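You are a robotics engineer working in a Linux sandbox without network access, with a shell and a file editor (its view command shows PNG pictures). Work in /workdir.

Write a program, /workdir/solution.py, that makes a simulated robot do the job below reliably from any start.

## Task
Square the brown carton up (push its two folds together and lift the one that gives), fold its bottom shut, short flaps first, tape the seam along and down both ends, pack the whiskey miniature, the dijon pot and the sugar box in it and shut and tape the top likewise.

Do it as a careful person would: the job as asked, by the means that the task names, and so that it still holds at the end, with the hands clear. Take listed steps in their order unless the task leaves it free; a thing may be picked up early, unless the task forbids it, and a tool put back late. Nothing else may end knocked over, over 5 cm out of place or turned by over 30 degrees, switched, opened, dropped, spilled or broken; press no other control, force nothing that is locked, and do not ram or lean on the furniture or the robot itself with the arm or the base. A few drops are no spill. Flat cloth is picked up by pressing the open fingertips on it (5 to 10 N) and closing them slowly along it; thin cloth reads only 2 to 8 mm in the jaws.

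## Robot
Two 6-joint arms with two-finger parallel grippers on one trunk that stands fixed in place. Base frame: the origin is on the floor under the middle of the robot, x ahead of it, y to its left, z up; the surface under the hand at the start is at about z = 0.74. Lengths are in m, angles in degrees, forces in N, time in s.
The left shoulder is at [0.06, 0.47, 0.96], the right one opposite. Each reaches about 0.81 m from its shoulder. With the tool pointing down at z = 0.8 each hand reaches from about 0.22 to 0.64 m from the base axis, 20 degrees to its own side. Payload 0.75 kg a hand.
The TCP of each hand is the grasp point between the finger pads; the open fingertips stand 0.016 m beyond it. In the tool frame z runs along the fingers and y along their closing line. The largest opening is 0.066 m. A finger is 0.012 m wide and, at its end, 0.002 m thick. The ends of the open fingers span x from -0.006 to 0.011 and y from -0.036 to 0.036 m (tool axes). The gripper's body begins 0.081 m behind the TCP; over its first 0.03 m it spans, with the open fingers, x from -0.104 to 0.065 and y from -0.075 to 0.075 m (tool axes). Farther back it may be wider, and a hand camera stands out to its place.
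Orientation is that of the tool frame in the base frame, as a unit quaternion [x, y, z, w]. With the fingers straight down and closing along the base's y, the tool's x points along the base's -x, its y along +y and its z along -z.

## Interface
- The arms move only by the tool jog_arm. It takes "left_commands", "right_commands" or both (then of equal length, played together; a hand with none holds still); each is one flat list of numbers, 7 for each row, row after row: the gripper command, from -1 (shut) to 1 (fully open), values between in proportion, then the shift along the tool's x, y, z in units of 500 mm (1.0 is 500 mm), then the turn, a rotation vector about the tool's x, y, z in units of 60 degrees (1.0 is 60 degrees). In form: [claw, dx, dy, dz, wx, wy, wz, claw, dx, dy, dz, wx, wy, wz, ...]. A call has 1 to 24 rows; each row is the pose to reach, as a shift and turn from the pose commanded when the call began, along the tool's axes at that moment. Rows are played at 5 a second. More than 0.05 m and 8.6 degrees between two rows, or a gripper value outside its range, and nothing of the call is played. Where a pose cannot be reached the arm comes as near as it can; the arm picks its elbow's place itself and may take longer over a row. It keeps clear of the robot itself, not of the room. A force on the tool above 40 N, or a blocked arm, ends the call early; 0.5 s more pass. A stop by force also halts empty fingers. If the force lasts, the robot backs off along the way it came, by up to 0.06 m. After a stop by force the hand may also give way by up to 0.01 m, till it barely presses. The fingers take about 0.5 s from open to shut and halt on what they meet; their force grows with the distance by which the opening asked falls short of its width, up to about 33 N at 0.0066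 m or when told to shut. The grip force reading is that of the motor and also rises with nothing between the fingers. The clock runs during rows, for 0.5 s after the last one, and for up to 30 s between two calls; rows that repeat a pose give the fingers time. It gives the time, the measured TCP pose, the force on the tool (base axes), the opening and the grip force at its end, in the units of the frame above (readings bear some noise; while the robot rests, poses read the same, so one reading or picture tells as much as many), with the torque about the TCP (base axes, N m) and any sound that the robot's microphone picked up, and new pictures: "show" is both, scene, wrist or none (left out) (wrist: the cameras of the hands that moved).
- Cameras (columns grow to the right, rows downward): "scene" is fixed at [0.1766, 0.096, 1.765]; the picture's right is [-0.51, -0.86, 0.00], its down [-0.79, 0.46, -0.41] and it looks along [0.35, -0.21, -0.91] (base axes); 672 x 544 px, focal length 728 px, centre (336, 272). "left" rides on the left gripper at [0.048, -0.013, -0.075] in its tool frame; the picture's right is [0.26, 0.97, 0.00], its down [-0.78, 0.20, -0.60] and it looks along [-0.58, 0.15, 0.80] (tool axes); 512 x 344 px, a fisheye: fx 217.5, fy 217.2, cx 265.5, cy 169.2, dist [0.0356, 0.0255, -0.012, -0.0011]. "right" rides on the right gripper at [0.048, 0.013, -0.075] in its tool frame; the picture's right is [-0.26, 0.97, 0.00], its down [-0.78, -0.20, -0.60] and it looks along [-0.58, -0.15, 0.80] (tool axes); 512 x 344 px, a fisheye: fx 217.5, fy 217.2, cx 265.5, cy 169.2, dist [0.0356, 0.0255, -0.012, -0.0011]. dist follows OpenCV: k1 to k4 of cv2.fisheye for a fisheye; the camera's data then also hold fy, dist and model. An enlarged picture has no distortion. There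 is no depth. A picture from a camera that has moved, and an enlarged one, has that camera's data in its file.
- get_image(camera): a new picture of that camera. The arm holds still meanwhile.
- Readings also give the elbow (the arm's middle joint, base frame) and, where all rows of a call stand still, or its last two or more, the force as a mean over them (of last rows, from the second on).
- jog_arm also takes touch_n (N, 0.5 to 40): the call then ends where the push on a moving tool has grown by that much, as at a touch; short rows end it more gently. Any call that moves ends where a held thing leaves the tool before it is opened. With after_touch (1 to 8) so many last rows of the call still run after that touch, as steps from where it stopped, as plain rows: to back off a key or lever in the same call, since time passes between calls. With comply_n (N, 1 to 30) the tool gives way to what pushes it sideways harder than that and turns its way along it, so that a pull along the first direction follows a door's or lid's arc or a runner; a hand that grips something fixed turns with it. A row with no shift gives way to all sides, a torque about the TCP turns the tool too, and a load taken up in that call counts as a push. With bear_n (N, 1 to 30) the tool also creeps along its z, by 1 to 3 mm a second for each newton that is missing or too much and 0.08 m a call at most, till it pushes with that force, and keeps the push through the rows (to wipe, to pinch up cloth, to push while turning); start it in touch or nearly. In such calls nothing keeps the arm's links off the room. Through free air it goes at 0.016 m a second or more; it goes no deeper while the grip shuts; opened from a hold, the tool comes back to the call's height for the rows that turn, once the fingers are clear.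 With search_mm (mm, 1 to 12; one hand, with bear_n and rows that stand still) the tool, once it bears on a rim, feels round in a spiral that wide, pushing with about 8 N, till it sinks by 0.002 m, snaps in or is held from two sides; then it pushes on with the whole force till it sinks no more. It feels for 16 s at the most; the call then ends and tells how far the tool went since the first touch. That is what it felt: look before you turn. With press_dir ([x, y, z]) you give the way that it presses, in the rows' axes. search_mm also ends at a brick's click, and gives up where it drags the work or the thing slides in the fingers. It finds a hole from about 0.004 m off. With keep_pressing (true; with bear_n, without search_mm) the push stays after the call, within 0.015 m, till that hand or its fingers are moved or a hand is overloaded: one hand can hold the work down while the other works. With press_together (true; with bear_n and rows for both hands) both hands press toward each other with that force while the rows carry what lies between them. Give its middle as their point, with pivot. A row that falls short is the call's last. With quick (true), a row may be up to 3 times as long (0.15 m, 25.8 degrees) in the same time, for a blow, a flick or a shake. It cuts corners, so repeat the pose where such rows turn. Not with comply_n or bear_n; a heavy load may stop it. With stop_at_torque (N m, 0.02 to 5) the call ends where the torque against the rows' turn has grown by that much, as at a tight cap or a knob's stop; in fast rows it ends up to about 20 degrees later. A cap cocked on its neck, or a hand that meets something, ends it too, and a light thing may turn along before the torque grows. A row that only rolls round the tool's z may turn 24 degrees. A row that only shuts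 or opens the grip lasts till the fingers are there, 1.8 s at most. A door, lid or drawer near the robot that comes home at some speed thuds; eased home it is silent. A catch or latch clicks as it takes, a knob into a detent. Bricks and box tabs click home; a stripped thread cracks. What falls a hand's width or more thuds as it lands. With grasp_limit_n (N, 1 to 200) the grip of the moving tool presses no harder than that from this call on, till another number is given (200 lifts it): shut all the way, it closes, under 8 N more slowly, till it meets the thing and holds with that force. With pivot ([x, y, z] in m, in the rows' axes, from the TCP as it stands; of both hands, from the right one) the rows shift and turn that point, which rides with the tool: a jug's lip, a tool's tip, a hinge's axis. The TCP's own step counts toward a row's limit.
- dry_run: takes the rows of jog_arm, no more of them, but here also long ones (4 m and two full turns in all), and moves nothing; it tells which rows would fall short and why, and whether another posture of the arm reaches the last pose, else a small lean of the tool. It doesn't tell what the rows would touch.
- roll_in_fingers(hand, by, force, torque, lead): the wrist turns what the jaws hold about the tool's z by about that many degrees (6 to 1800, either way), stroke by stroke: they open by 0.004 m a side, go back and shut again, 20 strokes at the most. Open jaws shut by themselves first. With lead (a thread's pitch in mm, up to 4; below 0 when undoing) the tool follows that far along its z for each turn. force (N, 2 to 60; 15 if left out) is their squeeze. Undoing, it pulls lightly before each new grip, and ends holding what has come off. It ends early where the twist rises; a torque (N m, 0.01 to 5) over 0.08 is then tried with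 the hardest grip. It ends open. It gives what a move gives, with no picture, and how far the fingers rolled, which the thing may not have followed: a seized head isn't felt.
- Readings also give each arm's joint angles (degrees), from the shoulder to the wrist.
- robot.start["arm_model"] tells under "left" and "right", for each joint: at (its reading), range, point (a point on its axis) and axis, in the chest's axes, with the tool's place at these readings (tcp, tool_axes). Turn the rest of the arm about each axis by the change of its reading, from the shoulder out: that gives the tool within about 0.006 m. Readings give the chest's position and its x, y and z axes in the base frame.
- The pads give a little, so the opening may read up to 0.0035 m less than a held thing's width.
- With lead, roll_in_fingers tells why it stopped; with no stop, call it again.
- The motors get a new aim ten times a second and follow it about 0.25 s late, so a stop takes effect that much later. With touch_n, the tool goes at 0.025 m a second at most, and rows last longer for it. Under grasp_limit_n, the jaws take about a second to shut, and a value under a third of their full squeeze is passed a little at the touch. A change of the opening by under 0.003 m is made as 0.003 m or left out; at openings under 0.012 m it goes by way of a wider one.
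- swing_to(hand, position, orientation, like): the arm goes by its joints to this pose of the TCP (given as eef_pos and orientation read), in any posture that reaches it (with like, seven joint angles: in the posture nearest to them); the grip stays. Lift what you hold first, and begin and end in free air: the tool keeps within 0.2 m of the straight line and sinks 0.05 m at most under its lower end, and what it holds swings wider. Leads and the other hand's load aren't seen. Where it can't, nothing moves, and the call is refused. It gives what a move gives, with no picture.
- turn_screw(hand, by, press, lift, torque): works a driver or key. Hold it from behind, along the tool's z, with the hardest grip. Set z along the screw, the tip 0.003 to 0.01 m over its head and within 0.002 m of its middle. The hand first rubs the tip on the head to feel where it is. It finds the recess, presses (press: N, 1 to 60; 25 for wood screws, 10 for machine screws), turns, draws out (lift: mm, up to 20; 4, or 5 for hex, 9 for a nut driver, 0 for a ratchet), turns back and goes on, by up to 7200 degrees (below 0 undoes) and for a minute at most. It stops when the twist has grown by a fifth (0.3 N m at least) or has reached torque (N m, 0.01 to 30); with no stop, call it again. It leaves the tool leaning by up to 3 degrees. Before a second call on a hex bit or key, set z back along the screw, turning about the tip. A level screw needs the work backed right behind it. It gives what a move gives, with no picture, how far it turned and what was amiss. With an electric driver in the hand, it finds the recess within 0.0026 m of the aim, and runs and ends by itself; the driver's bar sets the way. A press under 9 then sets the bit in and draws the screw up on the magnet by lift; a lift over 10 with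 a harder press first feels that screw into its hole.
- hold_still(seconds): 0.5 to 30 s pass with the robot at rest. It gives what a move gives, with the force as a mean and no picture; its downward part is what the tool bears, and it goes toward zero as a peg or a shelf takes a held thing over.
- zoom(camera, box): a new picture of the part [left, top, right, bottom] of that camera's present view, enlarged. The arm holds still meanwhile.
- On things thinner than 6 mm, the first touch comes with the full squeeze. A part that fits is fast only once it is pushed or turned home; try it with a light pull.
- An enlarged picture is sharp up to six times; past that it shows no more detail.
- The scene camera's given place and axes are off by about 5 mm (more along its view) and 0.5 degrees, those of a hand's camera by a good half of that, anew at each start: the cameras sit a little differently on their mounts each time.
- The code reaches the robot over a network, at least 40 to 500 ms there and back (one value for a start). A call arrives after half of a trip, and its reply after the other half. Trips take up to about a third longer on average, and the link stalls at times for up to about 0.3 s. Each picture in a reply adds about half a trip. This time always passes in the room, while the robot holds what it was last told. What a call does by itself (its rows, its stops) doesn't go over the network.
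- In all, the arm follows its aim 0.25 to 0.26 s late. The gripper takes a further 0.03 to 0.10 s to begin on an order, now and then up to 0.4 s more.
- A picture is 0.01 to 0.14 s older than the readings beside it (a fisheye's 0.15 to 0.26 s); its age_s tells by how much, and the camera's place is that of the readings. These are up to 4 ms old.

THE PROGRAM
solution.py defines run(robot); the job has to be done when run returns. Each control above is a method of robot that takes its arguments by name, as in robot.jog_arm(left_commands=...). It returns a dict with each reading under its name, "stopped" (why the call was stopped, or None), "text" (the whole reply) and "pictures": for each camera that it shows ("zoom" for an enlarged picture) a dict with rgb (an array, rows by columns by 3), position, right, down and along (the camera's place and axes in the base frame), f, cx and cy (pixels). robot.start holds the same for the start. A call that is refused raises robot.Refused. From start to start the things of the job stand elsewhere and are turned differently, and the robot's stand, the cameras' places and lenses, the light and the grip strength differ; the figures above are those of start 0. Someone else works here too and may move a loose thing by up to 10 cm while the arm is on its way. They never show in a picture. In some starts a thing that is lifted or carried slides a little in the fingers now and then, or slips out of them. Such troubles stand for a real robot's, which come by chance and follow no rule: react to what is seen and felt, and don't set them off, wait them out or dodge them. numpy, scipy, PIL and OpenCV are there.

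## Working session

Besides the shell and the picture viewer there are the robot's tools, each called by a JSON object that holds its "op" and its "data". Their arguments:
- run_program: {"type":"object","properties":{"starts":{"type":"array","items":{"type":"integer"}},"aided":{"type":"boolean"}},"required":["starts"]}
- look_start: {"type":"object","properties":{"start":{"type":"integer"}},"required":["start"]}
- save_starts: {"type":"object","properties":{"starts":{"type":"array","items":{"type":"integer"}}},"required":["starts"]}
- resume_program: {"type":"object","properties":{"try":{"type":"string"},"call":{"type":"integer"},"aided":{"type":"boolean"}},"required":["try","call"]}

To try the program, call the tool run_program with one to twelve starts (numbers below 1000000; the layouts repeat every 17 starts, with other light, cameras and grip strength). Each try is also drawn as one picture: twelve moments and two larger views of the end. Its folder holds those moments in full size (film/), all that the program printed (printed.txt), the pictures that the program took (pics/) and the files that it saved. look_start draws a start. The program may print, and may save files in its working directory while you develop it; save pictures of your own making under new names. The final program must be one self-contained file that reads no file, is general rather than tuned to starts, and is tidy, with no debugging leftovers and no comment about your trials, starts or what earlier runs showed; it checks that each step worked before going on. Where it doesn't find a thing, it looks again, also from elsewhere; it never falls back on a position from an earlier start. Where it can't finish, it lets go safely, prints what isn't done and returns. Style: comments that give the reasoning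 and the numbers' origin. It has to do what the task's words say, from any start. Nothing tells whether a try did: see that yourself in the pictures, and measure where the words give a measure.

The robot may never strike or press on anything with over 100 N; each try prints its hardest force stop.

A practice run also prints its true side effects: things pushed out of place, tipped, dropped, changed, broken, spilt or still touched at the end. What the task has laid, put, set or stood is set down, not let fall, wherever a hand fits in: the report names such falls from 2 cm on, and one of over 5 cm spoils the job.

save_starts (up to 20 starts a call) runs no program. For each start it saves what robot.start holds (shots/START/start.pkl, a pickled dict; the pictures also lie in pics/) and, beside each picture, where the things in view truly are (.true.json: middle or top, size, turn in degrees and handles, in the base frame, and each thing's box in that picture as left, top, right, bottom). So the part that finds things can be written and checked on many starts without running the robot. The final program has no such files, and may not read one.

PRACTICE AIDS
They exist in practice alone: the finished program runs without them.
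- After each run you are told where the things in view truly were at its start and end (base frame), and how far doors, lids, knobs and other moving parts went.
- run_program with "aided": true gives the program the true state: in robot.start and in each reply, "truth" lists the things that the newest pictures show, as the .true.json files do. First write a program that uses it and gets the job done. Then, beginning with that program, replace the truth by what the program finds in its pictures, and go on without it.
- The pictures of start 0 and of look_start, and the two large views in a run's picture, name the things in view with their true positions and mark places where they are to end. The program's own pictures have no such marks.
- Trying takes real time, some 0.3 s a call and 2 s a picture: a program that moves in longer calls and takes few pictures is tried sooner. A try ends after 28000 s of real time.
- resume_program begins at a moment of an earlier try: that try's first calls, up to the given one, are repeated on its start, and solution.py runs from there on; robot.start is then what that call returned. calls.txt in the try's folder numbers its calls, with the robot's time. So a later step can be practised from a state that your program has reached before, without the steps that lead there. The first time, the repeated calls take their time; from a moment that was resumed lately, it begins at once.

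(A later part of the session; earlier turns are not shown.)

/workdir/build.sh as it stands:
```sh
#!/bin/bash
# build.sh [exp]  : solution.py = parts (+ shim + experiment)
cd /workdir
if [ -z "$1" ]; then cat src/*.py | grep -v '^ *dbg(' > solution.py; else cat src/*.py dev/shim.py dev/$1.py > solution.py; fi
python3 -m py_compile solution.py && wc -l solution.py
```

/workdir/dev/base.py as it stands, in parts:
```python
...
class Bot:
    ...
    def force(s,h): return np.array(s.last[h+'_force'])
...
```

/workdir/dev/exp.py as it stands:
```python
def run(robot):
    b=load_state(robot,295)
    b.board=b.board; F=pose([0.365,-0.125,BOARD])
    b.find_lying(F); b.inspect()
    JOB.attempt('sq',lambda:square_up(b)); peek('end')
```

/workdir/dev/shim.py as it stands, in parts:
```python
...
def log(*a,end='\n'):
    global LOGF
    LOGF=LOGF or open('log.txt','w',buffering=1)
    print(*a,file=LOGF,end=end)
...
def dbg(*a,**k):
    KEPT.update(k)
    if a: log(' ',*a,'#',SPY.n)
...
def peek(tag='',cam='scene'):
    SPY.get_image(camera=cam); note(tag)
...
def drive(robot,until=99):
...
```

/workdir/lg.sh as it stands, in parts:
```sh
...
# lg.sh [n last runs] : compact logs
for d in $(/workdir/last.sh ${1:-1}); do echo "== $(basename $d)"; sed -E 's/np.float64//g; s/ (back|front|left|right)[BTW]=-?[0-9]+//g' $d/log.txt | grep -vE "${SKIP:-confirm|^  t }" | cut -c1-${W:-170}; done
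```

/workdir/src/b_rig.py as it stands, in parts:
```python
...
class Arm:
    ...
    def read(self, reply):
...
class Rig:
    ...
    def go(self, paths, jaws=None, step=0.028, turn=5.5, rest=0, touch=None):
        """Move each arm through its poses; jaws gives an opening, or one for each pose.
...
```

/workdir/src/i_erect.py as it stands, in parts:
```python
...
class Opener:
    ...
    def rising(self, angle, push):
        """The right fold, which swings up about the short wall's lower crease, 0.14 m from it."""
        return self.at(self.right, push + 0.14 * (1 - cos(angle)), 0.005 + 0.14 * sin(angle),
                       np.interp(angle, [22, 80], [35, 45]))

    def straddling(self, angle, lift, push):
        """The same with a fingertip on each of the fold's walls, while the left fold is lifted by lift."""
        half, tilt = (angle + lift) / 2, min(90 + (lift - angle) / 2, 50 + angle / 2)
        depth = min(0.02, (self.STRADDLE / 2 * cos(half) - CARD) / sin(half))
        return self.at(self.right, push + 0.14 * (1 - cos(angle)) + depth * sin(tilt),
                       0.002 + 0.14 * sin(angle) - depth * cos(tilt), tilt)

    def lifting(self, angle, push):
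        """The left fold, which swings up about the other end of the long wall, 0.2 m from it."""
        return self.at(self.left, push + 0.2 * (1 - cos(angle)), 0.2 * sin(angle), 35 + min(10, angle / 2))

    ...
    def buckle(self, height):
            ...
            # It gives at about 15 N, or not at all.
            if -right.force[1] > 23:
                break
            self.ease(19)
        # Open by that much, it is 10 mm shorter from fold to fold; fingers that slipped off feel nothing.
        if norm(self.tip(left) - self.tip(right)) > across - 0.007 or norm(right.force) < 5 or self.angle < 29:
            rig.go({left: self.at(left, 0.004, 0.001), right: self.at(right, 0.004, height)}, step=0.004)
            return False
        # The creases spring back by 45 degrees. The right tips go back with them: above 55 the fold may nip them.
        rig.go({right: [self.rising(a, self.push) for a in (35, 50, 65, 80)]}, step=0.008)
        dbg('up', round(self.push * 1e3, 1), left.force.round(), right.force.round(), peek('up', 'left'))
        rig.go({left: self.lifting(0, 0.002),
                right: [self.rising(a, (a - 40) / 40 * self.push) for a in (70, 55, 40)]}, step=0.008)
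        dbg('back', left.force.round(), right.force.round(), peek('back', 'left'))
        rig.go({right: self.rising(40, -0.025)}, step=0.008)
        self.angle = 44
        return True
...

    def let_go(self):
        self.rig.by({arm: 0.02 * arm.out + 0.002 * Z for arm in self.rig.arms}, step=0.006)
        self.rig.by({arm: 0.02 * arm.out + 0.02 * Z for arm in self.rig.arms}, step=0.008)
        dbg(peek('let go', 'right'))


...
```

{"op": "run_program", "data": {"starts": [109,110,111,112,113,114,115,116,117], "aided": true}}

```text
start 109: the program ran to its end; ended at 1661 s after 904 calls; force stops 1, the hardest at 40 N; side effects: none; picture: runs/133_start109/film.png
truly, at the start (base frame, m): brown carton middle [0.372, -0.195, 0.754], turned -90.0 degrees; whiskey miniature middle [0.413, 0.083, 0.792], turned -80.0 degrees; brown carton inside top [0.327, -0.195, 0.825], turned -90.0 degrees; dijon pot middle [0.268, 0.078, 0.785], turned -80.0 degrees; sugar box middle [0.512, 0.064, 0.791], turned 2.0 degrees; brown carton left wall middle [0.372, -0.165, 0.76], turned to 2.0 degrees (shut 90.0, open 0.0); brown carton left bottom flap middle [0.29, -0.165, 0.76], turned to 0.0 degrees (shut 90.0, open 0.0); brown carton left top flap middle [0.454, -0.165, 0.76], turned to 0.0 degrees (shut 90.0, open 0.0); brown carton front bottom flap middle [0.286, -0.195, 0.754], turned to 0.0 degrees (shut 90.0, open 0.0); brown carton front top flap middle [0.458, -0.195, 0.754], turned to 0.0 degrees (shut 90.0, open 0.0); brown carton back bottom flap middle [0.286, -0.335, 0.763], turned to 0.0 degrees (shut 90.0, open 0.0); brown carton back wall middle [0.372, -0.335, 0.763], turned to 178.0 degrees (shut 90.0, open 0.0);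 grey packing board middle [0.397, -0.265, 0.746], turned -90.0 degrees; brown carton back top flap middle [0.458, -0.335, 0.763], turned to 0.0 degrees (shut 90.0, open 0.0)
truly, at the end (base frame, m): brown carton middle [0.403, -0.138, 0.804], turned 178.0 degrees; red tape gun middle [0.412, -0.577, 0.781], turned -1.0 degrees
truly, parts that move: brown carton left wall turns from 90 (shut) to 0 (open) degrees: 2 at the start, 2 to 135 on the way, 87.4 at the end; brown carton left bottom flap turns from 90 (shut) to 0 (open) degrees: 0 at the start, 0 to 163.6 on the way, 89.7 at the end; brown carton left top flap turns from 90 (shut) to 0 (open) degrees: 0 at the start, -0.3 to 166.6 on the way, 93.2 at the end; brown carton front bottom flap turns from 90 (shut) to 0 (open) degrees: 0 at the start, -0.1 to 90.4 on the way, 90 at the end; brown carton front top flap turns from 90 (shut) to 0 (open) degrees: 0 at the start, -109.7 to 90.4 on the way, 90.2 at the end; brown carton back bottom flap turns from 90 (shut) to 0 (open) degrees: 0 at the start, 0 to 90.4 on the way, 90 at the end; brown carton back wall turns from 90 (shut) to 0 (open) degrees: 178 at the start, 45 to 178 on the way, 92.6 at the end; brown carton back top flap turns from 90 (shut) to 0 (open) degrees: 0 at the start, -106.4 to 90.4 on the way, 90.2 at the end
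D0#71 D1#173 [stop] 240 Squaring up again: stopped in row 5 (left hand): the force on the tool passed its limit at 40 N (the readings are from after the stop); the commanded pose is now the measured one
D2#341 D3#363 D4#386 D5#411 D6#430 D7#522 D8#544 D9#580 D10#720 D11#804 D12#889 D13#897 D14#904

start 110: the program ran to its end; ended at 1643 s after 901 calls; force stops 0; side effects: none; picture: runs/133_start110/film.png
truly, at the start (base frame, m): brown carton middle [0.322, -0.195, 0.754], turned -90.0 degrees; whiskey miniature middle [0.347, -0.01, 0.792], turned 143.0 degrees; brown carton inside top [0.277, -0.195, 0.825], turned -90.0 degrees; dijon pot middle [0.386, 0.108, 0.785], turned 104.0 degrees; sugar box middle [0.504, -0.025, 0.791], turned -15.0 degrees; brown carton back wall middle [0.322, -0.335, 0.763], turned to 178.0 degrees (shut 90.0, open 0.0); brown carton back top flap middle [0.408, -0.335, 0.763], turned to 0.0 degrees (shut 90.0, open 0.0); brown carton left wall middle [0.322, -0.165, 0.76], turned to 2.0 degrees (shut 90.0, open 0.0); brown carton left top flap middle [0.404, -0.165, 0.76], turned to 0.0 degrees (shut 90.0, open 0.0); brown carton back bottom flap middle [0.236, -0.335, 0.763], turned to 0.0 degrees (shut 90.0, open 0.0); grey packing board middle [0.347, -0.265, 0.746], turned -90.0 degrees; brown carton left bottom flap middle [0.24, -0.165, 0.76], turned to 0.0 degrees (shut 90.0, open 0.0); brown carton front top flap middle [0.408, -0.195, 0.754], turned to 0.0 degrees (shut 90.0, open 0.0); brown carton front bottom flap middle [0.236, -0.195, 0.754], turned to 0.0 degrees (shut 90.0, open 0.0); red tape gun middle [0.346, -0.58, 0.781], turned 0.0 degrees; carton leaflet middle [0.66, -0.251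, 0.873], turned -90.0 degrees
truly, at the end (base frame, m): brown carton middle [0.375, -0.127, 0.804], turned -177.0 degrees; red tape gun middle [0.364, -0.574, 0.781], turned 0.0 degrees
truly, parts that move: brown carton back wall turns from 90 (shut) to 0 (open) degrees: 178 at the start, 45 to 178 on the way, 92.4 at the end; brown carton back top flap turns from 90 (shut) to 0 (open) degrees: 0 at the start, -108.3 to 90.4 on the way, 90.2 at the end; brown carton left wall turns from 90 (shut) to 0 (open) degrees: 2 at the start, 2 to 135 on the way, 87.6 at the end; brown carton left top flap turns from 90 (shut) to 0 (open) degrees: 0 at the start, 0 to 166.9 on the way, 91.2 at the end; brown carton back bottom flap turns from 90 (shut) to 0 (open) degrees: 0 at the start, 0 to 90.4 on the way, 90 at the end; brown carton left bottom flap turns from 90 (shut) to 0 (open) degrees: 0 at the start, 0 to 166.9 on the way, 89.7 at the end; brown carton front top flap turns from 90 (shut) to 0 (open) degrees: 0 at the start, -108.2 to 90.4 on the way, 90.2 at the end; brown carton front bottom flap turns from 90 (shut) to 0 (open) degrees: 0 at the start, -0.1 to 90.5 on the way, 90 at the end
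D0#72 D1#171 D2#338 D3#358 D4#381 D5#403 D6#424 D7#513 D8#534 D9#574 D10#721 D11#802 D12#887 D13#895 D14#901

start 111: the program ran to its end; ended at 1970 s after 1142 calls; force stops 0; side effects: none; picture: runs/133_start111/film.png
truly, at the start (base frame, m): brown carton middle [0.428, -0.157, 0.754], turned -90.0 degrees; whiskey miniature middle [0.345, 0.157, 0.792], turned 141.0 degrees; brown carton inside top [0.383, -0.157, 0.825], turned -90.0 degrees; dijon pot middle [0.476, 0.256, 0.766], turned -2.0 degrees; sugar box middle [0.598, 0.102, 0.791], turned 97.0 degrees; brown carton left bottom flap middle [0.346, -0.127, 0.76], turned to 0.0 degrees (shut 90.0, open 0.0); brown carton left wall middle [0.428, -0.127, 0.76], turned to 2.0 degrees (shut 90.0, open 0.0); brown carton front bottom flap middle [0.342, -0.157, 0.754], turned to 0.0 degrees (shut 90.0, open 0.0); brown carton left top flap middle [0.511, -0.127, 0.76], turned to 0.0 degrees (shut 90.0, open 0.0); brown carton back bottom flap middle [0.342, -0.297, 0.763], turned to 0.0 degrees (shut 90.0, open 0.0); brown carton front top flap middle [0.514, -0.157, 0.754], turned to 0.0 degrees (shut 90.0, open 0.0); brown carton back wall middle [0.428, -0.297, 0.763], turned to 178.0 degrees (shut 90.0, open 0.0); grey packing board middle [0.453, -0.227, 0.746], turned -90.0 degrees; brown carton back top flap middle [0.514, -0.297, 0.763], turned to 0.0 degrees (shut 90.0, open 0.0)
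truly, at the end (base frame, m): brown carton middle [0.395, -0.142, 0.804], turned 176.0 degrees; red tape gun middle [0.466, -0.54, 0.781], turned 0.0 degrees
truly, parts that move: brown carton left bottom flap turns from 90 (shut) to 0 (open) degrees: 0 at the start, 0 to 154.4 on the way, 89.7 at the end; brown carton left wall turns from 90 (shut) to 0 (open) degrees: 2 at the start, 2 to 135 on the way, 87.5 at the end; brown carton front bottom flap turns from 90 (shut) to 0 (open) degrees: 0 at the start, -0.7 to 90.4 on the way, 90 at the end; brown carton left top flap turns from 90 (shut) to 0 (open) degrees: 0 at the start, -0.7 to 165.6 on the way, 94.5 at the end; brown carton back bottom flap turns from 90 (shut) to 0 (open) degrees: 0 at the start, 0 to 90.4 on the way, 90 at the end; brown carton front top flap turns from 90 (shut) to 0 (open) degrees: 0 at the start, -109.2 to 90.5 on the way, 90.2 at the end; brown carton back wall turns from 90 (shut) to 0 (open) degrees: 178 at the start, 45 to 178 on the way, 92.5 at the end; brown carton back top flap turns from 90 (shut) to 0 (open) degrees: 0 at the start, -105.2 to 90.4 on the way, 90.2 at the end
D0#74 D1#172 D2#471 D3#493 D4#516 D5#537 D6#557 D7#654 D8#677 D9#721 D10#868 D11#966 Trouble with taping the top: the right hand cannot reach [ 0.13 -0.05  1.  ].
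D12#1128 D13#1136 D14#1142

start 112: the program ran to its end; ended at 1803 s after 946 calls; force stops 0; side effects: none; picture: runs/133_start112/film.png
truly, at the start (base frame, m): brown carton middle [0.472, -0.09, 0.754], turned -87.0 degrees; whiskey miniature middle [0.51, 0.194, 0.792], turned 76.0 degrees; brown carton inside top [0.428, -0.093, 0.825], turned -87.0 degrees; dijon pot middle [0.492, 0.111, 0.785], turned -112.0 degrees; sugar box middle [0.616, 0.108, 0.791], turned -108.0 degrees; brown carton left bottom flap middle [0.388, -0.065, 0.76], turned to 0.0 degrees (shut 90.0, open 0.0); brown carton front bottom flap middle [0.386, -0.095, 0.754], turned to 0.0 degrees (shut 90.0, open 0.0); brown carton back bottom flap middle [0.395, -0.235, 0.763], turned to 0.0 degrees (shut 90.0, open 0.0); brown carton left wall middle [0.47, -0.06, 0.76], turned to 2.0 degrees (shut 90.0, open 0.0); grey packing board middle [0.452, -0.224, 0.746], turned -91.0 degrees; brown carton back wall middle [0.481, -0.23, 0.763], turned to 178.0 degrees (shut 90.0, open 0.0); brown carton left top flap middle [0.553, -0.055, 0.76], turned to 0.0 degrees (shut 90.0, open 0.0); brown carton front top flap middle [0.558, -0.085, 0.754], turned to 0.0 degrees (shut 90.0, open 0.0); brown carton back top flap middle [0.567, -0.225, 0.763], turned to 0.0 degrees (shut 90.0, open 0.0)
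truly, at the end (base frame, m): brown carton middle [0.413, -0.143, 0.804], turned 176.0 degrees; red tape gun middle [0.459, -0.537, 0.781], turned -1.0 degrees
truly, parts that move: brown carton left bottom flap turns from 90 (shut) to 0 (open) degrees: 0 at the start, 0 to 154.8 on the way, 89.7 at the end; brown carton front bottom flap turns from 90 (shut) to 0 (open) degrees: 0 at the start, -0.3 to 90.4 on the way, 90 at the end; brown carton back bottom flap turns from 90 (shut) to 0 (open) degrees: 0 at the start, 0 to 90.4 on the way, 90 at the end; brown carton left wall turns from 90 (shut) to 0 (open) degrees: 2 at the start, 2 to 135 on the way, 87.4 at the end; brown carton back wall turns from 90 (shut) to 0 (open) degrees: 178 at the start, 45 to 178 on the way, 92.6 at the end; brown carton left top flap turns from 90 (shut) to 0 (open) degrees: 0 at the start, -0.7 to 164.9 on the way, 91.6 at the end; brown carton front top flap turns from 90 (shut) to 0 (open) degrees: 0 at the start, -112 to 90.4 on the way, 90.2 at the end; brown carton back top flap turns from 90 (shut) to 0 (open) degrees: 0 at the start, -108.5 to 90.4 on the way, 90.2 at the end
D0#74 D1#225 D2#361 D3#384 D4#409 D5#429 D6#449 D7#543 D8#569 D9#611 D10#754 D11#844 D12#934 D13#941 D14#946

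start 113: the program ran to its end; ended at 1814 s after 1012 calls; force stops 1, the hardest at 47 N; side effects: none; picture: runs/133_start113/film.png
truly, at the start (base frame, m): brown carton middle [0.326, -0.14, 0.754], turned -90.0 degrees; whiskey miniature middle [0.27, 0.003, 0.792], turned -73.0 degrees; brown carton inside top [0.281, -0.139, 0.825], turned -90.0 degrees; dijon pot middle [0.251, 0.136, 0.785], turned 12.0 degrees; sugar box middle [0.518, 0.074, 0.791], turned 6.0 degrees; brown carton left wall middle [0.326, -0.109, 0.76], turned to 2.0 degrees (shut 90.0, open 0.0); brown carton left top flap middle [0.408, -0.11, 0.76], turned to 0.0 degrees (shut 90.0, open 0.0); brown carton left bottom flap middle [0.243, -0.109, 0.76], turned to 0.0 degrees (shut 90.0, open 0.0); brown carton front top flap middle [0.412, -0.14, 0.754], turned to 0.0 degrees (shut 90.0, open 0.0); brown carton front bottom flap middle [0.239, -0.139, 0.754], turned to 0.0 degrees (shut 90.0, open 0.0); brown carton back wall middle [0.325, -0.279, 0.763], turned to 178.0 degrees (shut 90.0, open 0.0); brown carton back bottom flap middle [0.239, -0.279, 0.763], turned to 0.0 degrees (shut 90.0, open 0.0); grey packing board middle [0.35, -0.21, 0.746], turned -90.0 degrees; brown carton back top flap middle [0.412, -0.28, 0.763], turned to 0.0 degrees (shut 90.0, open 0.0); carton leaflet middle [0.677, -0.17, 0.873], turned -88.0 degrees
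truly, at the end (base frame, m): brown carton middle [0.386, -0.118, 0.804], turned -172.0 degrees; red tape gun middle [0.362, -0.521, 0.781], turned 0.0 degrees
truly, parts that move: brown carton left wall turns from 90 (shut) to 0 (open) degrees: 2 at the start, 2 to 135 on the way, 88.7 at the end; brown carton left top flap turns from 90 (shut) to 0 (open) degrees: 0 at the start, 0 to 170.6 on the way, 96.9 at the end; brown carton left bottom flap turns from 90 (shut) to 0 (open) degrees: 0 at the start, 0 to 164.3 on the way, 91.4 at the end; brown carton front top flap turns from 90 (shut) to 0 (open) degrees: 0 at the start, -109.5 to 91 on the way, 90.2 at the end; brown carton front bottom flap turns from 90 (shut) to 0 (open) degrees: 0 at the start, -1.3 to 90.6 on the way, 90 at the end; brown carton back wall turns from 90 (shut) to 0 (open) degrees: 178 at the start, 45 to 178 on the way, 91.3 at the end; brown carton back bottom flap turns from 90 (shut) to 0 (open) degrees: 0 at the start, 0 to 90.5 on the way, 90 at the end; brown carton back top flap turns from 90 (shut) to 0 (open) degrees: 0 at the start, -108.8 to 90.5 on the way, 90.2 at the end
D0#81 D1#173 D2#381 D3#403 D4#427 D5#448 D6#469 D7#553 D8#579 D9#619 D10#756 [stop] 800 Trouble with shutting the top: stopped in row 6 (right hand): the force on the tool passed its limit at 47 N (the readings are from after the stop); the commanded pose is now the measured one.
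D11#889 D12#1000 D13#1008 D14#1012

start 114: the program ran to its end; ended at 1860 s after 1040 calls; force stops 0; side effects: none; picture: runs/133_start114/film.png
truly, at the start (base frame, m): brown carton middle [0.472, -0.145, 0.754], turned -90.0 degrees; whiskey miniature middle [0.542, 0.191, 0.792], turned -36.0 degrees; brown carton inside top [0.427, -0.145, 0.825], turned -90.0 degrees; dijon pot middle [0.492, -0.005, 0.785], turned 104.0 degrees; sugar box middle [0.574, 0.012, 0.791], turned 95.0 degrees; brown carton left bottom flap middle [0.39, -0.115, 0.76], turned to 0.0 degrees (shut 90.0, open 0.0); brown carton front bottom flap middle [0.386, -0.145, 0.754], turned to 0.0 degrees (shut 90.0, open 0.0); brown carton back bottom flap middle [0.386, -0.285, 0.763], turned to 0.0 degrees (shut 90.0, open 0.0); brown carton left wall middle [0.472, -0.115, 0.76], turned to 2.0 degrees (shut 90.0, open 0.0); brown carton back wall middle [0.472, -0.285, 0.763], turned to 178.0 degrees (shut 90.0, open 0.0); grey packing board middle [0.497, -0.215, 0.746], turned -90.0 degrees; brown carton left top flap middle [0.554, -0.115, 0.76], turned to 0.0 degrees (shut 90.0, open 0.0); brown carton front top flap middle [0.558, -0.145, 0.754], turned to 0.0 degrees (shut 90.0, open 0.0); brown carton back top flap middle [0.558, -0.285, 0.763], turned to 0.0 degrees (shut 90.0, open 0.0)
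truly, at the end (base frame, m): brown carton middle [0.421, -0.141, 0.804], turned 177.0 degrees
truly, parts that move: brown carton left bottom flap turns from 90 (shut) to 0 (open) degrees: 0 at the start, 0 to 159.2 on the way, 89.7 at the end; brown carton front bottom flap turns from 90 (shut) to 0 (open) degrees: 0 at the start, -0.3 to 90.4 on the way, 90 at the end; brown carton back bottom flap turns from 90 (shut) to 0 (open) degrees: 0 at the start, 0 to 90.4 on the way, 90 at the end; brown carton left wall turns from 90 (shut) to 0 (open) degrees: 2 at the start, 2 to 135 on the way, 87.4 at the end; brown carton back wall turns from 90 (shut) to 0 (open) degrees: 178 at the start, 45 to 178 on the way, 92.6 at the end; brown carton left top flap turns from 90 (shut) to 0 (open) degrees: 0 at the start, -0.1 to 166.8 on the way, 93.9 at the end; brown carton front top flap turns from 90 (shut) to 0 (open) degrees: 0 at the start, -108.6 to 90.5 on the way, 90.2 at the end; brown carton back top flap turns from 90 (shut) to 0 (open) degrees: 0 at the start, -107.5 to 90.4 on the way, 90.2 at the end
D0#69 D1#173 D2#462 D3#484 D4#505 D5#527 D6#548 D7#641 D8#667 D9#707 D10#848 D11#935 D12#1025 D13#1035 D14#1040

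start 115: the program ran to its end; ended at 2497 s after 1141 calls; force stops 0; side effects: none; picture: runs/133_start115/film.png
truly, at the start (base frame, m): whiskey miniature middle [0.367, 0.146, 0.792], turned 76.0 degrees; brown carton inside top [0.482, -0.112, 0.825], turned -101.0 degrees; dijon pot middle [0.506, 0.102, 0.785], turned 24.0 degrees; sugar box middle [0.648, 0.169, 0.791], turned -173.0 degrees; brown carton left bottom flap middle [0.45, -0.075, 0.76], turned to 0.0 degrees (shut 90.0, open 0.0); brown carton front bottom flap middle [0.441, -0.104, 0.754], turned to 0.0 degrees (shut 90.0, open 0.0); brown carton left wall middle [0.531, -0.09, 0.76], turned to 2.0 degrees (shut 90.0, open 0.0); brown carton back bottom flap middle [0.415, -0.241, 0.763], turned to 0.0 degrees (shut 90.0, open 0.0); grey packing board middle [0.5, -0.172, 0.746], turned -90.0 degrees; brown carton left top flap middle [0.612, -0.106, 0.76], turned to 0.0 degrees (shut 90.0, open 0.0); brown carton back wall middle [0.5, -0.258, 0.763], turned to 178.0 degrees (shut 90.0, open 0.0); brown carton front top flap middle [0.611, -0.136, 0.754], turned to 0.0 degrees (shut 90.0, open 0.0)
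truly, at the end (base frame, m): brown carton middle [0.451, -0.178, 0.754], turned -93.0 degrees
truly, parts that move: brown carton left bottom flap turns from 90 (shut) to 0 (open) degrees: 0 at the start, 0 to 0 on the way, 0 at the end; brown carton front bottom flap turns from 90 (shut) to 0 (open) degrees: 0 at the start, 0 to 0.2 on the way, 0.1 at the end; brown carton left wall turns from 90 (shut) to 0 (open) degrees: 2 at the start, 2 to 135 on the way, 64.7 at the end; brown carton back bottom flap turns from 90 (shut) to 0 (open) degrees: 0 at the start, 0 to 0 on the way, 0 at the end; brown carton left top flap turns from 90 (shut) to 0 (open) degrees: 0 at the start, 0 to 0 on the way, 0 at the end; brown carton back wall turns from 90 (shut) to 0 (open) degrees: 178 at the start, 45 to 178 on the way, 115.3 at the end; brown carton front top flap turns from 90 (shut) to 0 (open) degrees: 0 at the start, 0 to 0.6 on the way, 0.4 at the end; brown carton back top flap turns from 90 (shut) to 0 (open) degrees: 0 at the start, 0 to 0 on the way, 0 at the end
D0#74 D1#177 Trouble with squaring the carton up: the carton does not stay square.
Trouble with squaring the carton up: the carton does not stay square.
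Squaring up again: the left hand cannot reach [ 0.46 -0.11  0.89]
Squaring up again: the left hand cannot reach [ 0.47 -0.06  0.76]
Squaring up again: the left hand cannot reach [ 0.46 -0.07  0.76]
Squaring up again: the left hand cannot reach [ 0.46 -0.07  0.76]
Squaring up again: the left hand cannot reach [ 0.46 -0.07  0.76]
Squaring up again: the left hand cannot reach [ 0.46 -0.07  0.77]
Squaring up again: the left hand cannot reach [ 0.46 -0.07  0.76]
Trouble with squaring the carton up: the carton does not stay square.

start 116: the program ran to its end; ended at 1788 s after 1028 calls; force stops 0; side effects: none; picture: runs/133_start116/film.png
truly, at the start (base frame, m): brown carton middle [0.36, -0.263, 0.754], turned -85.0 degrees; whiskey miniature middle [0.314, -0.007, 0.792], turned 22.0 degrees; brown carton inside top [0.316, -0.267, 0.825], turned -85.0 degrees; dijon pot middle [0.338, 0.137, 0.778], turned -74.0 degrees; sugar box middle [0.49, -0.057, 0.791], turned -41.0 degrees; brown carton back bottom flap middle [0.287, -0.41, 0.763], turned to 0.0 degrees (shut 90.0, open 0.0); brown carton left wall middle [0.357, -0.233, 0.76], turned to 2.0 degrees (shut 90.0, open 0.0); brown carton back wall middle [0.373, -0.402, 0.763], turned to 178.0 degrees (shut 90.0, open 0.0); brown carton left top flap middle [0.439, -0.225, 0.76], turned to 0.0 degrees (shut 90.0, open 0.0); brown carton left bottom flap middle [0.275, -0.241, 0.76], turned to 0.0 degrees (shut 90.0, open 0.0); grey packing board middle [0.349, -0.31, 0.746], turned -89.0 degrees; brown carton back top flap middle [0.459, -0.394, 0.763], turned to 0.0 degrees (shut 90.0, open 0.0); brown carton front bottom flap middle [0.274, -0.271, 0.754], turned to 0.0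 degrees (shut 90.0, open 0.0); brown carton front top flap middle [0.446, -0.255, 0.754], turned to 0.0 degrees (shut 90.0, open 0.0); red tape gun middle [0.352, -0.625, 0.781], turned 1.0 degrees; carton leaflet middle [0.661, -0.306, 0.873], turned -92.0 degrees
truly, at the end (base frame, m): brown carton middle [0.37, -0.124, 0.804], turned -173.0 degrees; red tape gun middle [0.377, -0.618, 0.781], turned 1.0 degrees
truly, parts that move: brown carton back bottom flap turns from 90 (shut) to 0 (open) degrees: 0 at the start, 0 to 90.4 on the way, 90 at the end; brown carton left wall turns from 90 (shut) to 0 (open) degrees: 2 at the start, 2 to 135 on the way, 87.3 at the end; brown carton back wall turns from 90 (shut) to 0 (open) degrees: 178 at the start, 45 to 178 on the way, 92.7 at the end; brown carton left top flap turns from 90 (shut) to 0 (open) degrees: 0 at the start, 0 to 163.3 on the way, 90.9 at the end; brown carton left bottom flap turns from 90 (shut) to 0 (open) degrees: 0 at the start, 0 to 160.6 on the way, 89.7 at the end; brown carton back top flap turns from 90 (shut) to 0 (open) degrees: 0 at the start, -107.3 to 90.4 on the way, 90.2 at the end; brown carton front bottom flap turns from 90 (shut) to 0 (open) degrees: 0 at the start, -0.8 to 90.4 on the way, 90 at the end; brown carton front top flap turns from 90 (shut) to 0 (open) degrees: 0 at the start, -107.1 to 90.4 on the way, 90 at the end
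D0#75 D1#181 D2#279 D3#301 D4#323 D5#347 D6#367 D7#458 D8#485 D9#525 D10#740 D11#829 D12#1011 D13#1021 D14#1028

start 117: the program ran to its end; ended at 1646 s after 868 calls; force stops 0; side effects: none; picture: runs/133_start117/film.png
truly, at the start (base frame, m): brown carton middle [0.37, -0.114, 0.754], turned -90.0 degrees; whiskey miniature middle [0.381, 0.102, 0.792], turned -163.0 degrees; brown carton inside top [0.325, -0.114, 0.825], turned -90.0 degrees; dijon pot middle [0.406, 0.03, 0.785], turned 80.0 degrees; sugar box middle [0.528, 0.006, 0.791], turned 3.0 degrees; brown carton left wall middle [0.37, -0.084, 0.76], turned to 2.0 degrees (shut 90.0, open 0.0); brown carton left bottom flap middle [0.288, -0.084, 0.76], turned to 0.0 degrees (shut 90.0, open 0.0); brown carton left top flap middle [0.452, -0.084, 0.76], turned to 0.0 degrees (shut 90.0, open 0.0); brown carton front bottom flap middle [0.284, -0.114, 0.754], turned to 0.0 degrees (shut 90.0, open 0.0); brown carton back bottom flap middle [0.284, -0.254, 0.763], turned to 0.0 degrees (shut 90.0, open 0.0); brown carton back wall middle [0.37, -0.254, 0.763], turned to 178.0 degrees (shut 90.0, open 0.0); brown carton front top flap middle [0.456, -0.114, 0.754], turned to 0.0 degrees (shut 90.0, open 0.0); grey packing board middle [0.395, -0.184, 0.746], turned -90.0 degrees; brown carton back top flap middle [0.456, -0.254, 0.763], turned to 0.0 degrees (shut 90.0, open 0.0)
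truly, at the end (base frame, m): brown carton middle [0.404, -0.139, 0.804], turned 176.0 degrees; red tape gun middle [0.416, -0.496, 0.781], turned -1.0 degrees
truly, parts that move: brown carton left wall turns from 90 (shut) to 0 (open) degrees: 2 at the start, 2 to 135 on the way, 87.3 at the end; brown carton left bottom flap turns from 90 (shut) to 0 (open) degrees: 0 at the start, 0 to 166.3 on the way, 90.8 at the end; brown carton left top flap turns from 90 (shut) to 0 (open) degrees: 0 at the start, -0.1 to 163.6 on the way, 92 at the end; brown carton front bottom flap turns from 90 (shut) to 0 (open) degrees: 0 at the start, -0.3 to 90.5 on the way, 90 at the end; brown carton back bottom flap turns from 90 (shut) to 0 (open) degrees: 0 at the start, 0 to 90.4 on the way, 90 at the end; brown carton back wall turns from 90 (shut) to 0 (open) degrees: 178 at the start, 45 to 178 on the way, 92.7 at the end; brown carton front top flap turns from 90 (shut) to 0 (open) degrees: 0 at the start, -108.3 to 90.4 on the way, 89.1 at the end; brown carton back top flap turns from 90 (shut) to 0 (open) degrees: 0 at the start, -109.2 to 90.4 on the way, 90.2 at the end
D0#72 D1#176 D2#265 D3#289 D4#314 D5#337 D6#359 D7#442 D8#468 D9#511 D10#673 D11#766 D12#854 D13#863 D14#868
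```

```bash
cd /workdir; cat > sq.sh <<'E'
#!/bin/bash
for d in "$@"; do echo "== $d"; sed -n '/^D1#/,/^D2#/p' runs/$d/log.txt | sed -E 's/np.float64//g; s/ (back|front|left|right)[BT]=-?[0-9]+//g; s/ (back|right)W=[0-9]+//g; s/ err \[[^]]*\] -?[0-9.]+//; s/ None//; s/ +/ /g' | grep -vE "drag|press|zero|lift (9|14|19|24) |^ #|^D" | cut -c1-110; done
E
chmod +x sq.sh; ./sq.sh 133_start110 133_start111 | head -90
```

```text
== 133_start110
 inspect l0.70 r0.71 s0.82 skew 0 [0, 0, 0, 0] # 202 leftW=2
 set [(-1.3), (0.2)] [(1.1), (11.6)] # 224
 touch [(1.1), (10.3)] 20 -10 # 225
 lift 29 -11.8 [2. 9. 5.] [ -1. -14. -2.] # 230
 up # 232 true [ 0.37 -0.066 0.826] yaw 89.4 leftW=86
 up 9.2 [1. 8. 2.] [ -9. -14. 6.] # 232
 back # 234 true [ 0.369 -0.108 0.802] yaw -89.4 leftW=42
 back [ 7. -5. -6.] [ 2. -3. 7.] # 234
 straddle # 238 true [ 0.37 -0.108 0.804] yaw -90.0 leftW=35
 straddle [ 5. 0. -5.] [-7. -3. 5.] 0.0211 # 238
 up # 241 leftW=85
 up [-1. 14. 8.] [-10. -23. 16.] 0.0214 # 241
 over # 244 true [ 0.376 -0.08 0.894] yaw 89.4 leftW=135
 over [-8. 20. -4.] [ 1. -12. 9.] 0.0201 # 244
 let go # 249 true [ 0.372 -0.072 0.825] yaw -89.4 leftW=81
 inspect l0.76 r0.89 s0.74 skew 9 [0, 0, 3, -6] # 262 true [ 0.372 -0.072 0.825] yaw -89.4 leftW=81
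 straddle # 277 true [ 0.372 -0.076 0.825] yaw -89.2 leftW=83
 straddle [ 4. -2. 0.] [3. 2. 8.] 0.0184 # 277
 up # 279 true [ 0.376 -0.073 0.826] yaw 89.4 leftW=85
 up [-9. 19. 5.] [-12. -17. 13.] 0.0187 # 279
 over # 281 true [ 0.38 -0.091 0.896] yaw 88.8 leftW=135
 over [-9. 24. -3.] [ -0. -14. 10.] 0.0218 # 281
 let go # 286 true [ 0.376 -0.082 0.824] yaw -89.4 leftW=79
 inspect l0.73 r0.83 s0.78 skew 9 [0, 0, 3, -6] # 300 true [ 0.376 -0.082 0.824] yaw -89.4 leftW=79
 straddle # 314 true [ 0.375 -0.085 0.825] yaw -88.9 leftW=84
 straddle [-5. 9. 8.] [-3. -3. 6.] 0.0214 # 314
 up # 316 true [ 0.378 -0.085 0.825] yaw -89.2 leftW=84
 up [-12. 25. 11.] [-13. -21. 11.] 0.0214 # 316
 over # 319 true [ 0.382 -0.1 0.892] yaw 88.9 leftW=135
 over [-10. 25. 2.] [ -1. -12. 8.] 0.0218 # 319
 let go # 325 true [ 0.376 -0.1 0.825] yaw -90.0 leftW=87
 inspect l0.72 r0.84 s0.77 skew 3 [0, 0, 3, -6] # 337 true [ 0.376 -0.1 0.825] yaw -90.0 leftW=87
== 133_start111
 inspect l0.73 r0.72 s0.84 skew 0 [0, 0, 0, 0] # 204 leftW=2
 set [(-1.5), (-0.0)] [(1.2), (8.5)] # 229
 touch [(1.3), (7.8)] 18 -6 # 230
 lift 29 -11.4 [-3. 17. 10.] [ -0. -12. -1.] # 235
 up # 237 true [ 0.41 -0.063 0.826] yaw 89.9 leftW=85
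 up 11.0 [-5. 16. 6.] [-12. -18. 7.] # 237
 back # 239 true [ 0.406 -0.104 0.802] yaw -89.4 leftW=41
 back [ 7. -5. -6.] [ 1. -1. 5.] # 239
 straddle # 243 true [ 0.406 -0.104 0.804] yaw -89.4 leftW=39
 straddle [ 5. -4. -6.] [-6. -2. 4.] 0.0218 # 243
 up # 245 true [ 0.412 -0.064 0.826] yaw -89.5 leftW=84
 up [-4. 16. 6.] [ -3. -14. -2.] 0.0207 # 245
 over # 248 true [ 0.413 -0.077 0.892] yaw 89.4 leftW=135
 over [-8. 21. -1.] [ 0. -11. 10.] 0.0201 # 248
 let go # 253 true [ 0.41 -0.069 0.824] yaw -89.7 leftW=78
 inspect l0.73 r0.80 s0.83 skew 12 [0, 0, 0, -3] # 268 true [ 0.41 -0.069 0.824] yaw -89.7 leftW=78
 straddle # 281 true [ 0.41 -0.074 0.824] yaw -89.2 leftW=79
 straddle [-7. 8. 7.] [-2. -3. 5.] 0.0221 # 281
 up # 283 true [ 0.413 -0.069 0.826] yaw -89.4 leftW=84
 up [-14. 23. 10.] [ -8. -16. 12.] 0.0211 # 283
 over # 286 true [ 0.416 -0.084 0.892] yaw 89.2 leftW=135
 over [-12. 25. 1.] [ 0. -11. 9.] 0.0197 # 286
 let go # 291 true [ 0.414 -0.075 0.823] yaw -89.4 leftW=77
 inspect l0.75 r0.84 s0.85 skew 12 [0, 0, 0, -3] # 307 true [ 0.414 -0.075 0.823] yaw -89.4 leftW=77
 straddle # 322 true [ 0.414 -0.078 0.824] yaw -88.9 leftW=80
 straddle [-5. 8. 6.] [-8. -2. 4.] 0.0207 # 322
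 up # 324 true [ 0.418 -0.075 0.826] yaw -89.2 leftW=85
 up [-12. 21. 9.] [-11. -16. 10.] 0.0214 # 324
 over # 327 true [ 0.421 -0.09 0.894] yaw 89.2 leftW=135
 over [-11. 25. 4.] [ -2. -10. 8.] 0.0207 # 327
 let go # 333 true [ 0.417 -0.08 0.824] yaw -89.4 leftW=78
 inspect l0.76 r0.78 s0.82 skew 11 [-3, 0, 0, -3] # 348 true [ 0.417 -0.08 0.824] yaw -89.4 leftW=78
 straddle # 362 true [ 0.416 -0.084 0.824] yaw -89.2 leftW=81
 straddle [-8. 9. 6.] [-7. -2. 4.] 0.0218 # 362
 up # 364 true [ 0.42 -0.08 0.826] yaw -89.7 leftW=85
 up [-14. 23. 10.] [ -9. -15. 10.] 0.0214 # 364
 over # 367 true [ 0.422 -0.096 0.892] yaw 88.9 leftW=135
 over [-13. 25. 4.] [ 0. -10. 9.] 0.0204 # 367
 let go # 373 true [ 0.417 -0.087 0.824] yaw -89.4 leftW=77
 inspect l0.78 r0.82 s0.83 skew 13 [-3, 0, 0, -3] # 386 true [ 0.417 -0.087 0.824] yaw -89.4 leftW=77
 straddle # 403 true [ 0.416 -0.092 0.824] yaw -89.2 leftW=78
 straddle [-7. 9. 6.] [-0. -3. 7.] 0.0228 # 403
 up # 405 true [ 0.42 -0.085 0.826] yaw -89.7 leftW=85
 up [-12. 21. 7.] [ -8. -15. 12.] 0.0228 # 405
 over # 408 true [ 0.423 -0.101 0.892] yaw 88.5 leftW=135
 over [-11. 25. 3.] [ -1. -10. 9.] 0.0201 # 408
 let go # 413 true [ 0.418 -0.092 0.824] yaw 89.7 leftW=78
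 inspect l0.77 r0.81 s0.82 skew 11 [-3, 0, 0, -3] # 430 true [ 0.418 -0.092 0.824] yaw 89.7 leftW=78
 straddle # 446 true [ 0.418 -0.096 0.824] yaw -89.7 leftW=81
 straddle [-8. 9. 4.] [-3. -2. 5.] 0.019 # 446
 up # 448 true [ 0.422 -0.092 0.826] yaw 89.7 leftW=85
 up [-8. 19. 9.] [-12. -16. 9.] 0.0194 # 448
 over # 450 true [ 0.425 -0.108 0.893] yaw 86.9 leftW=135
 over [-11. 24. 2.] [ 1. -10. 6.] 0.0207 # 450
 let go # 455 true [ 0.418 -0.096 0.825] yaw 89.2 leftW=84
 inspect l0.80 r0.82 s0.82 skew 6 [0, 0, 6, -6] # 470 true [ 0.418 -0.096 0.825] yaw 89.2 leftW=84
```

```bash
cd /workdir && ./sq.sh 133_start115 | grep -E "let go|over \[|over #|TROUB|stop|up \[" | head -24; ./sq.sh 133_start109 | head -24;  for s in 112 113 114 116 117; do ./sq.sh 133_start$s | grep -E "==|let go" | awk '{printf "%s ", $NF}'; echo; done
```

```text
 up [10. 4. 9.] [-10. -9. 8.] 0.0201 # 243
 over # 245 true [ 0.444 -0.044 0.892] yaw 75.5 leftW=135
 over [-1. 12. -7.] [-2. -8. 9.] 0.0205 # 245
 let go # 250 true [ 0.44 -0.041 0.825] yaw 77.8 leftW=81
 up [-9. 13. 2.] [-10. -11. 9.] 0.0203 # 278
 over # 281 true [ 0.442 -0.057 0.892] yaw 76.1 leftW=135
 over [-5. 15. -4.] [-1. -8. 8.] 0.0199 # 281
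 let go # 286 true [ 0.438 -0.05 0.824] yaw 78.4 leftW=80
 up [-11. 17. 7.] [-13. -14. 7.] 0.0207 # 317
 over # 320 true [ 0.441 -0.062 0.892] yaw 77.0 leftW=135
 over [-5. 15. -4.] [-0. -8. 8.] 0.0205 # 320
 let go # 325 true [ 0.438 -0.056 0.824] yaw 79.0 leftW=80
 up [-9. 16. 7.] [-12. -13. 8.] 0.0207 # 356
 over # 359 true [ 0.442 -0.07 0.894] yaw 77.0 leftW=135
 over [-9. 18. -3.] [-0. -8. 8.] 0.0203 # 359
 let go # 364 true [ 0.441 -0.06 0.824] yaw 79.2 leftW=78
 up [-9. 14. 4.] [-12. -11. 6.] 0.0207 # 394
 over # 397 true [ 0.444 -0.073 0.892] yaw 78.2 leftW=135
 over [-10. 20. -1.] [-2. -8. 9.] 0.0207 # 397
 let go # 402 true [ 0.44 -0.066 0.824] yaw 79.8 leftW=79
 up [-9. 17. 6.] [-12. -13. 6.] 0.0211 # 429
 over # 432 true [ 0.444 -0.08 0.892] yaw 78.2 leftW=135
 over [-11. 24. 3.] [-1. -8. 8.] 0.0199 # 432
 let go # 437 true [ 0.441 -0.072 0.824] yaw 80.4 leftW=78
== 133_start109
 inspect l0.75 r0.74 s0.78 skew 0 [0, 0, 0, 0] # 205 leftW=2
 set [(-2.9), (0.3)] [(0.9), (9.7)] # 224
 touch [(1.1), (9.0)] 18 -6 # 225
 lift 29 -11.4 [-6. 20. 12.] [ 1. -14. -0.] # 230
 up # 232 true [ 0.406 -0.062 0.826] yaw 88.8 leftW=85
 up 11.0 [-4. 16. 9.] [ -8. -14. 6.] # 232
 back # 234 true [ 0.402 -0.103 0.802] yaw -90.0 leftW=40
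 back [ 7. -5. -5.] [ 1. -0. 3.] # 234
 straddle # 239 true [ 0.402 -0.103 0.803] yaw 89.4 leftW=38
 straddle [ 1. -1. 1.] [ 7. 2. -8.] 0.0204 # 239
 [stop] 240 stopped in row 5 (left hand): the force on the tool passed its limit at 40 N (the readings are fro
 let go # 244 true [ 0.404 -0.109 0.788] yaw -89.1 leftW=28
 inspect l0.72 r0.77 s0.79 skew 61 [6, 3, 0, 0] # 258 true [ 0.404 -0.109 0.788] yaw -89.1 leftW=28
 straddle # 274 true [ 0.404 -0.112 0.786] yaw -89.1 leftW=26
 straddle [-6. 6. 4.] [ 4. -0. -1.] 0.0202 # 274
 up # 276 true [ 0.408 -0.061 0.826] yaw -88.6 leftW=84
 up [-9. 15. 8.] [ -1. -10. -2.] 0.0206 # 276
 over # 279 true [ 0.412 -0.076 0.892] yaw 89.6 leftW=135
 over [-7. 19. -2.] [ 1. -10. 9.] 0.0196 # 279
 let go # 284 true [ 0.406 -0.065 0.824] yaw -88.6 leftW=79
 inspect l0.76 r0.81 s0.79 skew 10 [-3, 0, 0, -6] # 298 true [ 0.406 -0.065 0.824] yaw -88.6 leftW=79
 straddle # 314 true [ 0.407 -0.069 0.824] yaw -88.3 leftW=80
 straddle [-1. 1. 1.] [ 8. 3. -0.] 0.0186 # 314
133_start112 leftW=77 leftW=86 
133_start113 leftW=77 leftW=79 leftW=80 leftW=91 
133_start114 leftW=80 leftW=81 leftW=80 leftW=81 leftW=81 leftW=87 
133_start116 leftW=84 
133_start117 leftW=84 
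```

```bash
cd /workdir && python3 - <<'E'
f='src/i_erect.py'
s=open(f).read()
a=s.index("        # The creases spring back by 45 degrees. The right tips"); b=s.index("    def let_go(self):")
s=s[:a]+'''        push = self.push
        rig.go({left: [self.lifting(a, push) for a in (0, 0, 0, 0, 12)],
                right: [self.rising(a, push) for a in (35, 50, 65, 80, 82)]}, step=0.008)
        dbg('up', round(push * 1e3, 1), left.force.round(), right.force.round(), peek('up', 'left'))
        # The creases spring back by 45 degrees. The right tips go back with them: above 55 the fold may nip them.
        rig.go({left: [self.lifting(0, push * t) for t in (0.7, 0.4, 0.2)],
                right: [self.rising(a, push * t) for a, t in ((78, 0.7), (62, 0.4), (48, 0))]}, step=0.008)
        dbg('back', left.force.round(), right.force.round(), peek('back', 'left'))
        rig.go({right: self.rising(48, -0.025)}, step=0.008)
        self.angle = 52
        return True

    def swing(self):
        """Take the right fold between the fingertips, and bend the creases past square by what they spring back."""
        rig, left, right, push = self.rig, self.left, self.right, 0.008
        rig.go({left: self.lifting(0, 0.002), right: self.straddling(self.angle, 0, -0.045)}, {right: 0.05})
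        rig.go({right: [self.straddling(self.angle, 0, -0.004)] * 4}, {right: np.linspace(0.05, self.STRADDLE, 4)},
               step=0.01, rest=1)
        dbg('straddle', left.force.round(), right.force.round(), right.opening, peek('straddle', 'left'))
        angles = np.linspace(self.angle, 80, 4)[1:]
        rig.go({left: self.lifting(0, push), right: [self.straddling(a, 0, push) for a in angles]}, step=0.006)
        dbg('up', left.force.round(), right.force.round(), right.opening, peek('up', 'left'))
        lifts = (10, 25, 35, 42, 44)
        rig.go({left: [self.lifting(a, push + 0.004) for a in lifts],
                right: [self.straddling(min(88, 80 + a / 3), a, push + 0.004) for a in lifts]}, step=0.008)
        dbg('over', left.force.round(), right.force.round(), right.opening, peek('over', 'left'))
        lifts = (40, 30, 20, 10)
        rig.go({left: [self.lifting(a, push) for a in lifts], right: [self.straddling(88, a, push) for a in lifts]},
               step=0.008)
        # Wide jaws leave the fold without dragging it: toward flat, the creases do not spring back.
        rig.go({left: self.lifting(2, 0.003), right: self.straddling(88, 2, 0)}, {right: 0.05}, step=0.008, rest=2)

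'''+s[b:]
open(f,'w').write(s)
open('dev/exp.py','w').write('def run(robot):\n    drive(robot,3)\n')
E
./build.sh exp; sed -n '/^D11#/,/^D12#/p' runs/133_start111/log.txt | sed -E 's/np.float64//g; s/ (back|front|left|right)[BTW]=-?[0-9]+//g' | grep -vE "heard|^  t " | cut -c1-200 | head -50
```

```text
2431 solution.py
D11#966 t=1630
  gun 1.41 -7 # 999
  pry 23.0 -1.26 0.0265 # 1004
  gun 1.13 -9 # 1010
  settle 0.006 # 1012 true [-8  3  0] [ 0 -6 -1] est [-6  0  0] [ 0 -5  0] roller err [ 0 -2  2] o 0.0218
  TROUBLE the right hand cannot reach [ 0.13 -0.05  1.  ] ows
    new = {arm: arm.row(blend(path[i], path[i + 1], t), np.interp(t, [0, 1], widths[arm][i:i + 2]),
                ~~~~~~~^^^^^^^^^^^^^^^^^^^^^^^^^^^^^^^^^^^^^^^^^^^^^^^^^^^^^^^^^^^^^^^^^^^^^^^^^^^^
                        rows[arm][-1]) for arm, path in paths.items()}
                        ^^^^^^^^^^^^^^
  File "solution.py", line 325, in row
    raise Trouble(f'the {self.name} hand cannot reach {goal[:3, 3].round(2)}')
<run_path>.Trouble: the right hand cannot reach [ 0.13 -0.05  1.  ]
 # 1019
  inspect l0.49 r0.49 s0.65 skew -3 [88, 88, 78, 69] # 1042 true [ 0.394 -0.068  0.804] yaw -3.9 err [ 4. -2.  2.] -0.3
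  gun 1.38 -1 # 1073
  pry 17.0 -1.15 0.0248 # 1076
  gun 1.18 -11 # 1080
  settle 0.005 # 1082 true [-8  3  1] [ 0 -3 -1] est [-5  0  0] [ 0 -4  0] roller err [1 1 3] o 0.0218
  pry -20.0 0.93 0.0272 # 1095
  inspect l0.68 r0.69 s0.53 skew -3 [88, 88, 84, 87] # 1114 true [ 0.397 -0.07   0.804] yaw -3.9 err [ 4. -2.  2.] -0.2
D12#1128 t=1948
```

{"op": "resume_program", "data": {"try": "133_start115", "call": 177, "aided": true}}

```text
start 115: the program ran to its end; ended at 509 s after 87 calls; force stops 0; side effects: none; picture: runs/134_start115/film.png
truly, at the start (base frame, m): whiskey miniature middle [0.367, 0.146, 0.792], turned 76.0 degrees; brown carton inside top [0.482, -0.112, 0.825], turned -101.0 degrees; dijon pot middle [0.506, 0.102, 0.785], turned 24.0 degrees; sugar box middle [0.648, 0.169, 0.791], turned -173.0 degrees; brown carton left bottom flap middle [0.45, -0.075, 0.76], turned to 0.0 degrees (shut 90.0, open 0.0); brown carton front bottom flap middle [0.441, -0.104, 0.754], turned to 0.0 degrees (shut 90.0, open 0.0); brown carton left wall middle [0.531, -0.09, 0.76], turned to 2.0 degrees (shut 90.0, open 0.0); brown carton back bottom flap middle [0.415, -0.241, 0.763], turned to 0.0 degrees (shut 90.0, open 0.0); grey packing board middle [0.5, -0.172, 0.746], turned -90.0 degrees; brown carton left top flap middle [0.612, -0.106, 0.76], turned to 0.0 degrees (shut 90.0, open 0.0); brown carton back wall middle [0.5, -0.258, 0.763], turned to 178.0 degrees (shut 90.0, open 0.0); brown carton front top flap middle [0.611, -0.136, 0.754], turned to 0.0 degrees (shut 90.0, open 0.0)
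truly, at the end (base frame, m): brown carton middle [0.438, -0.023, 0.754], turned -103.0 degrees; whiskey miniature middle [0.302, 0.462, 0.78], turned 76.0 degrees; dijon pot middle [0.423, 0.461, 0.773], turned 24.0 degrees; sugar box middle [0.546, 0.462, 0.779], turned -161.0 degrees; brown carton back wall middle [0.435, -0.034, 0.897], turned to 94.4 degrees (shut 90.0, open 0.0); brown carton back bottom flap middle [0.351, -0.015, 0.897], turned to 0.0 degrees (shut 90.0, open 0.0); brown carton back top flap middle [0.519, -0.053, 0.897], turned to 0.0 degrees (shut 90.0, open 0.0); brown carton right wall middle [0.414, -0.128, 0.825], turned to 85.6 degrees (shut 90.0, open 0.0); brown carton left wall middle [0.459, 0.071, 0.826], turned to 85.6 degrees (shut 90.0, open 0.0); brown carton left bottom flap middle [0.379, 0.089, 0.826], turned to 0.0 degrees (shut 90.0, open 0.0); brown carton right top flap middle [0.494, -0.146, 0.825], turned to -0.0 degrees (shut 90.0, open 0.0); brown carton right bottom flap middle [0.333, -0.109, 0.825], turned to 0.0 degrees (shut 90.0, open 0.0); brown carton left top flap middle [0.54, 0.052, 0.826], turned to 0.0 degrees (shut 90.0, open 0.0); grey packing board middle [0.5, -0.172, 0.746], turned -90.0 degrees; brown carton front bottom flap middle [0.353, -0.004, 0.754], turned to 0.1 degrees (shut 90.0, open 0.0); brown carton front top flap middle [0.522, -0.043, 0.754], turned to 0.1 degrees (shut 90.0, open 0.0)
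truly, parts that move: brown carton left bottom flap turns from 90 (shut) to 0 (open) degrees: 0 at the start, 0 to 0 on the way, 0 at the end; brown carton front bottom flap turns from 90 (shut) to 0 (open) degrees: 0 at the start, 0 to 0.2 on the way, 0.1 at the end; brown carton left wall turns from 90 (shut) to 0 (open) degrees: 2 at the start, 2 to 135 on the way, 85.6 at the end; brown carton back bottom flap turns from 90 (shut) to 0 (open) degrees: 0 at the start, 0 to 0 on the way, 0 at the end; brown carton left top flap turns from 90 (shut) to 0 (open) degrees: 0 at the start, 0 to 0 on the way, 0 at the end; brown carton back wall turns from 90 (shut) to 0 (open) degrees: 178 at the start, 45 to 178 on the way, 94.4 at the end; brown carton front top flap turns from 90 (shut) to 0 (open) degrees: 0 at the start, 0 to 0.1 on the way, 0.1 at the end; brown carton back top flap turns from 90 (shut) to 0 (open) degrees: 0 at the start, 0 to 0 on the way, 0 at the end
D2#264
```

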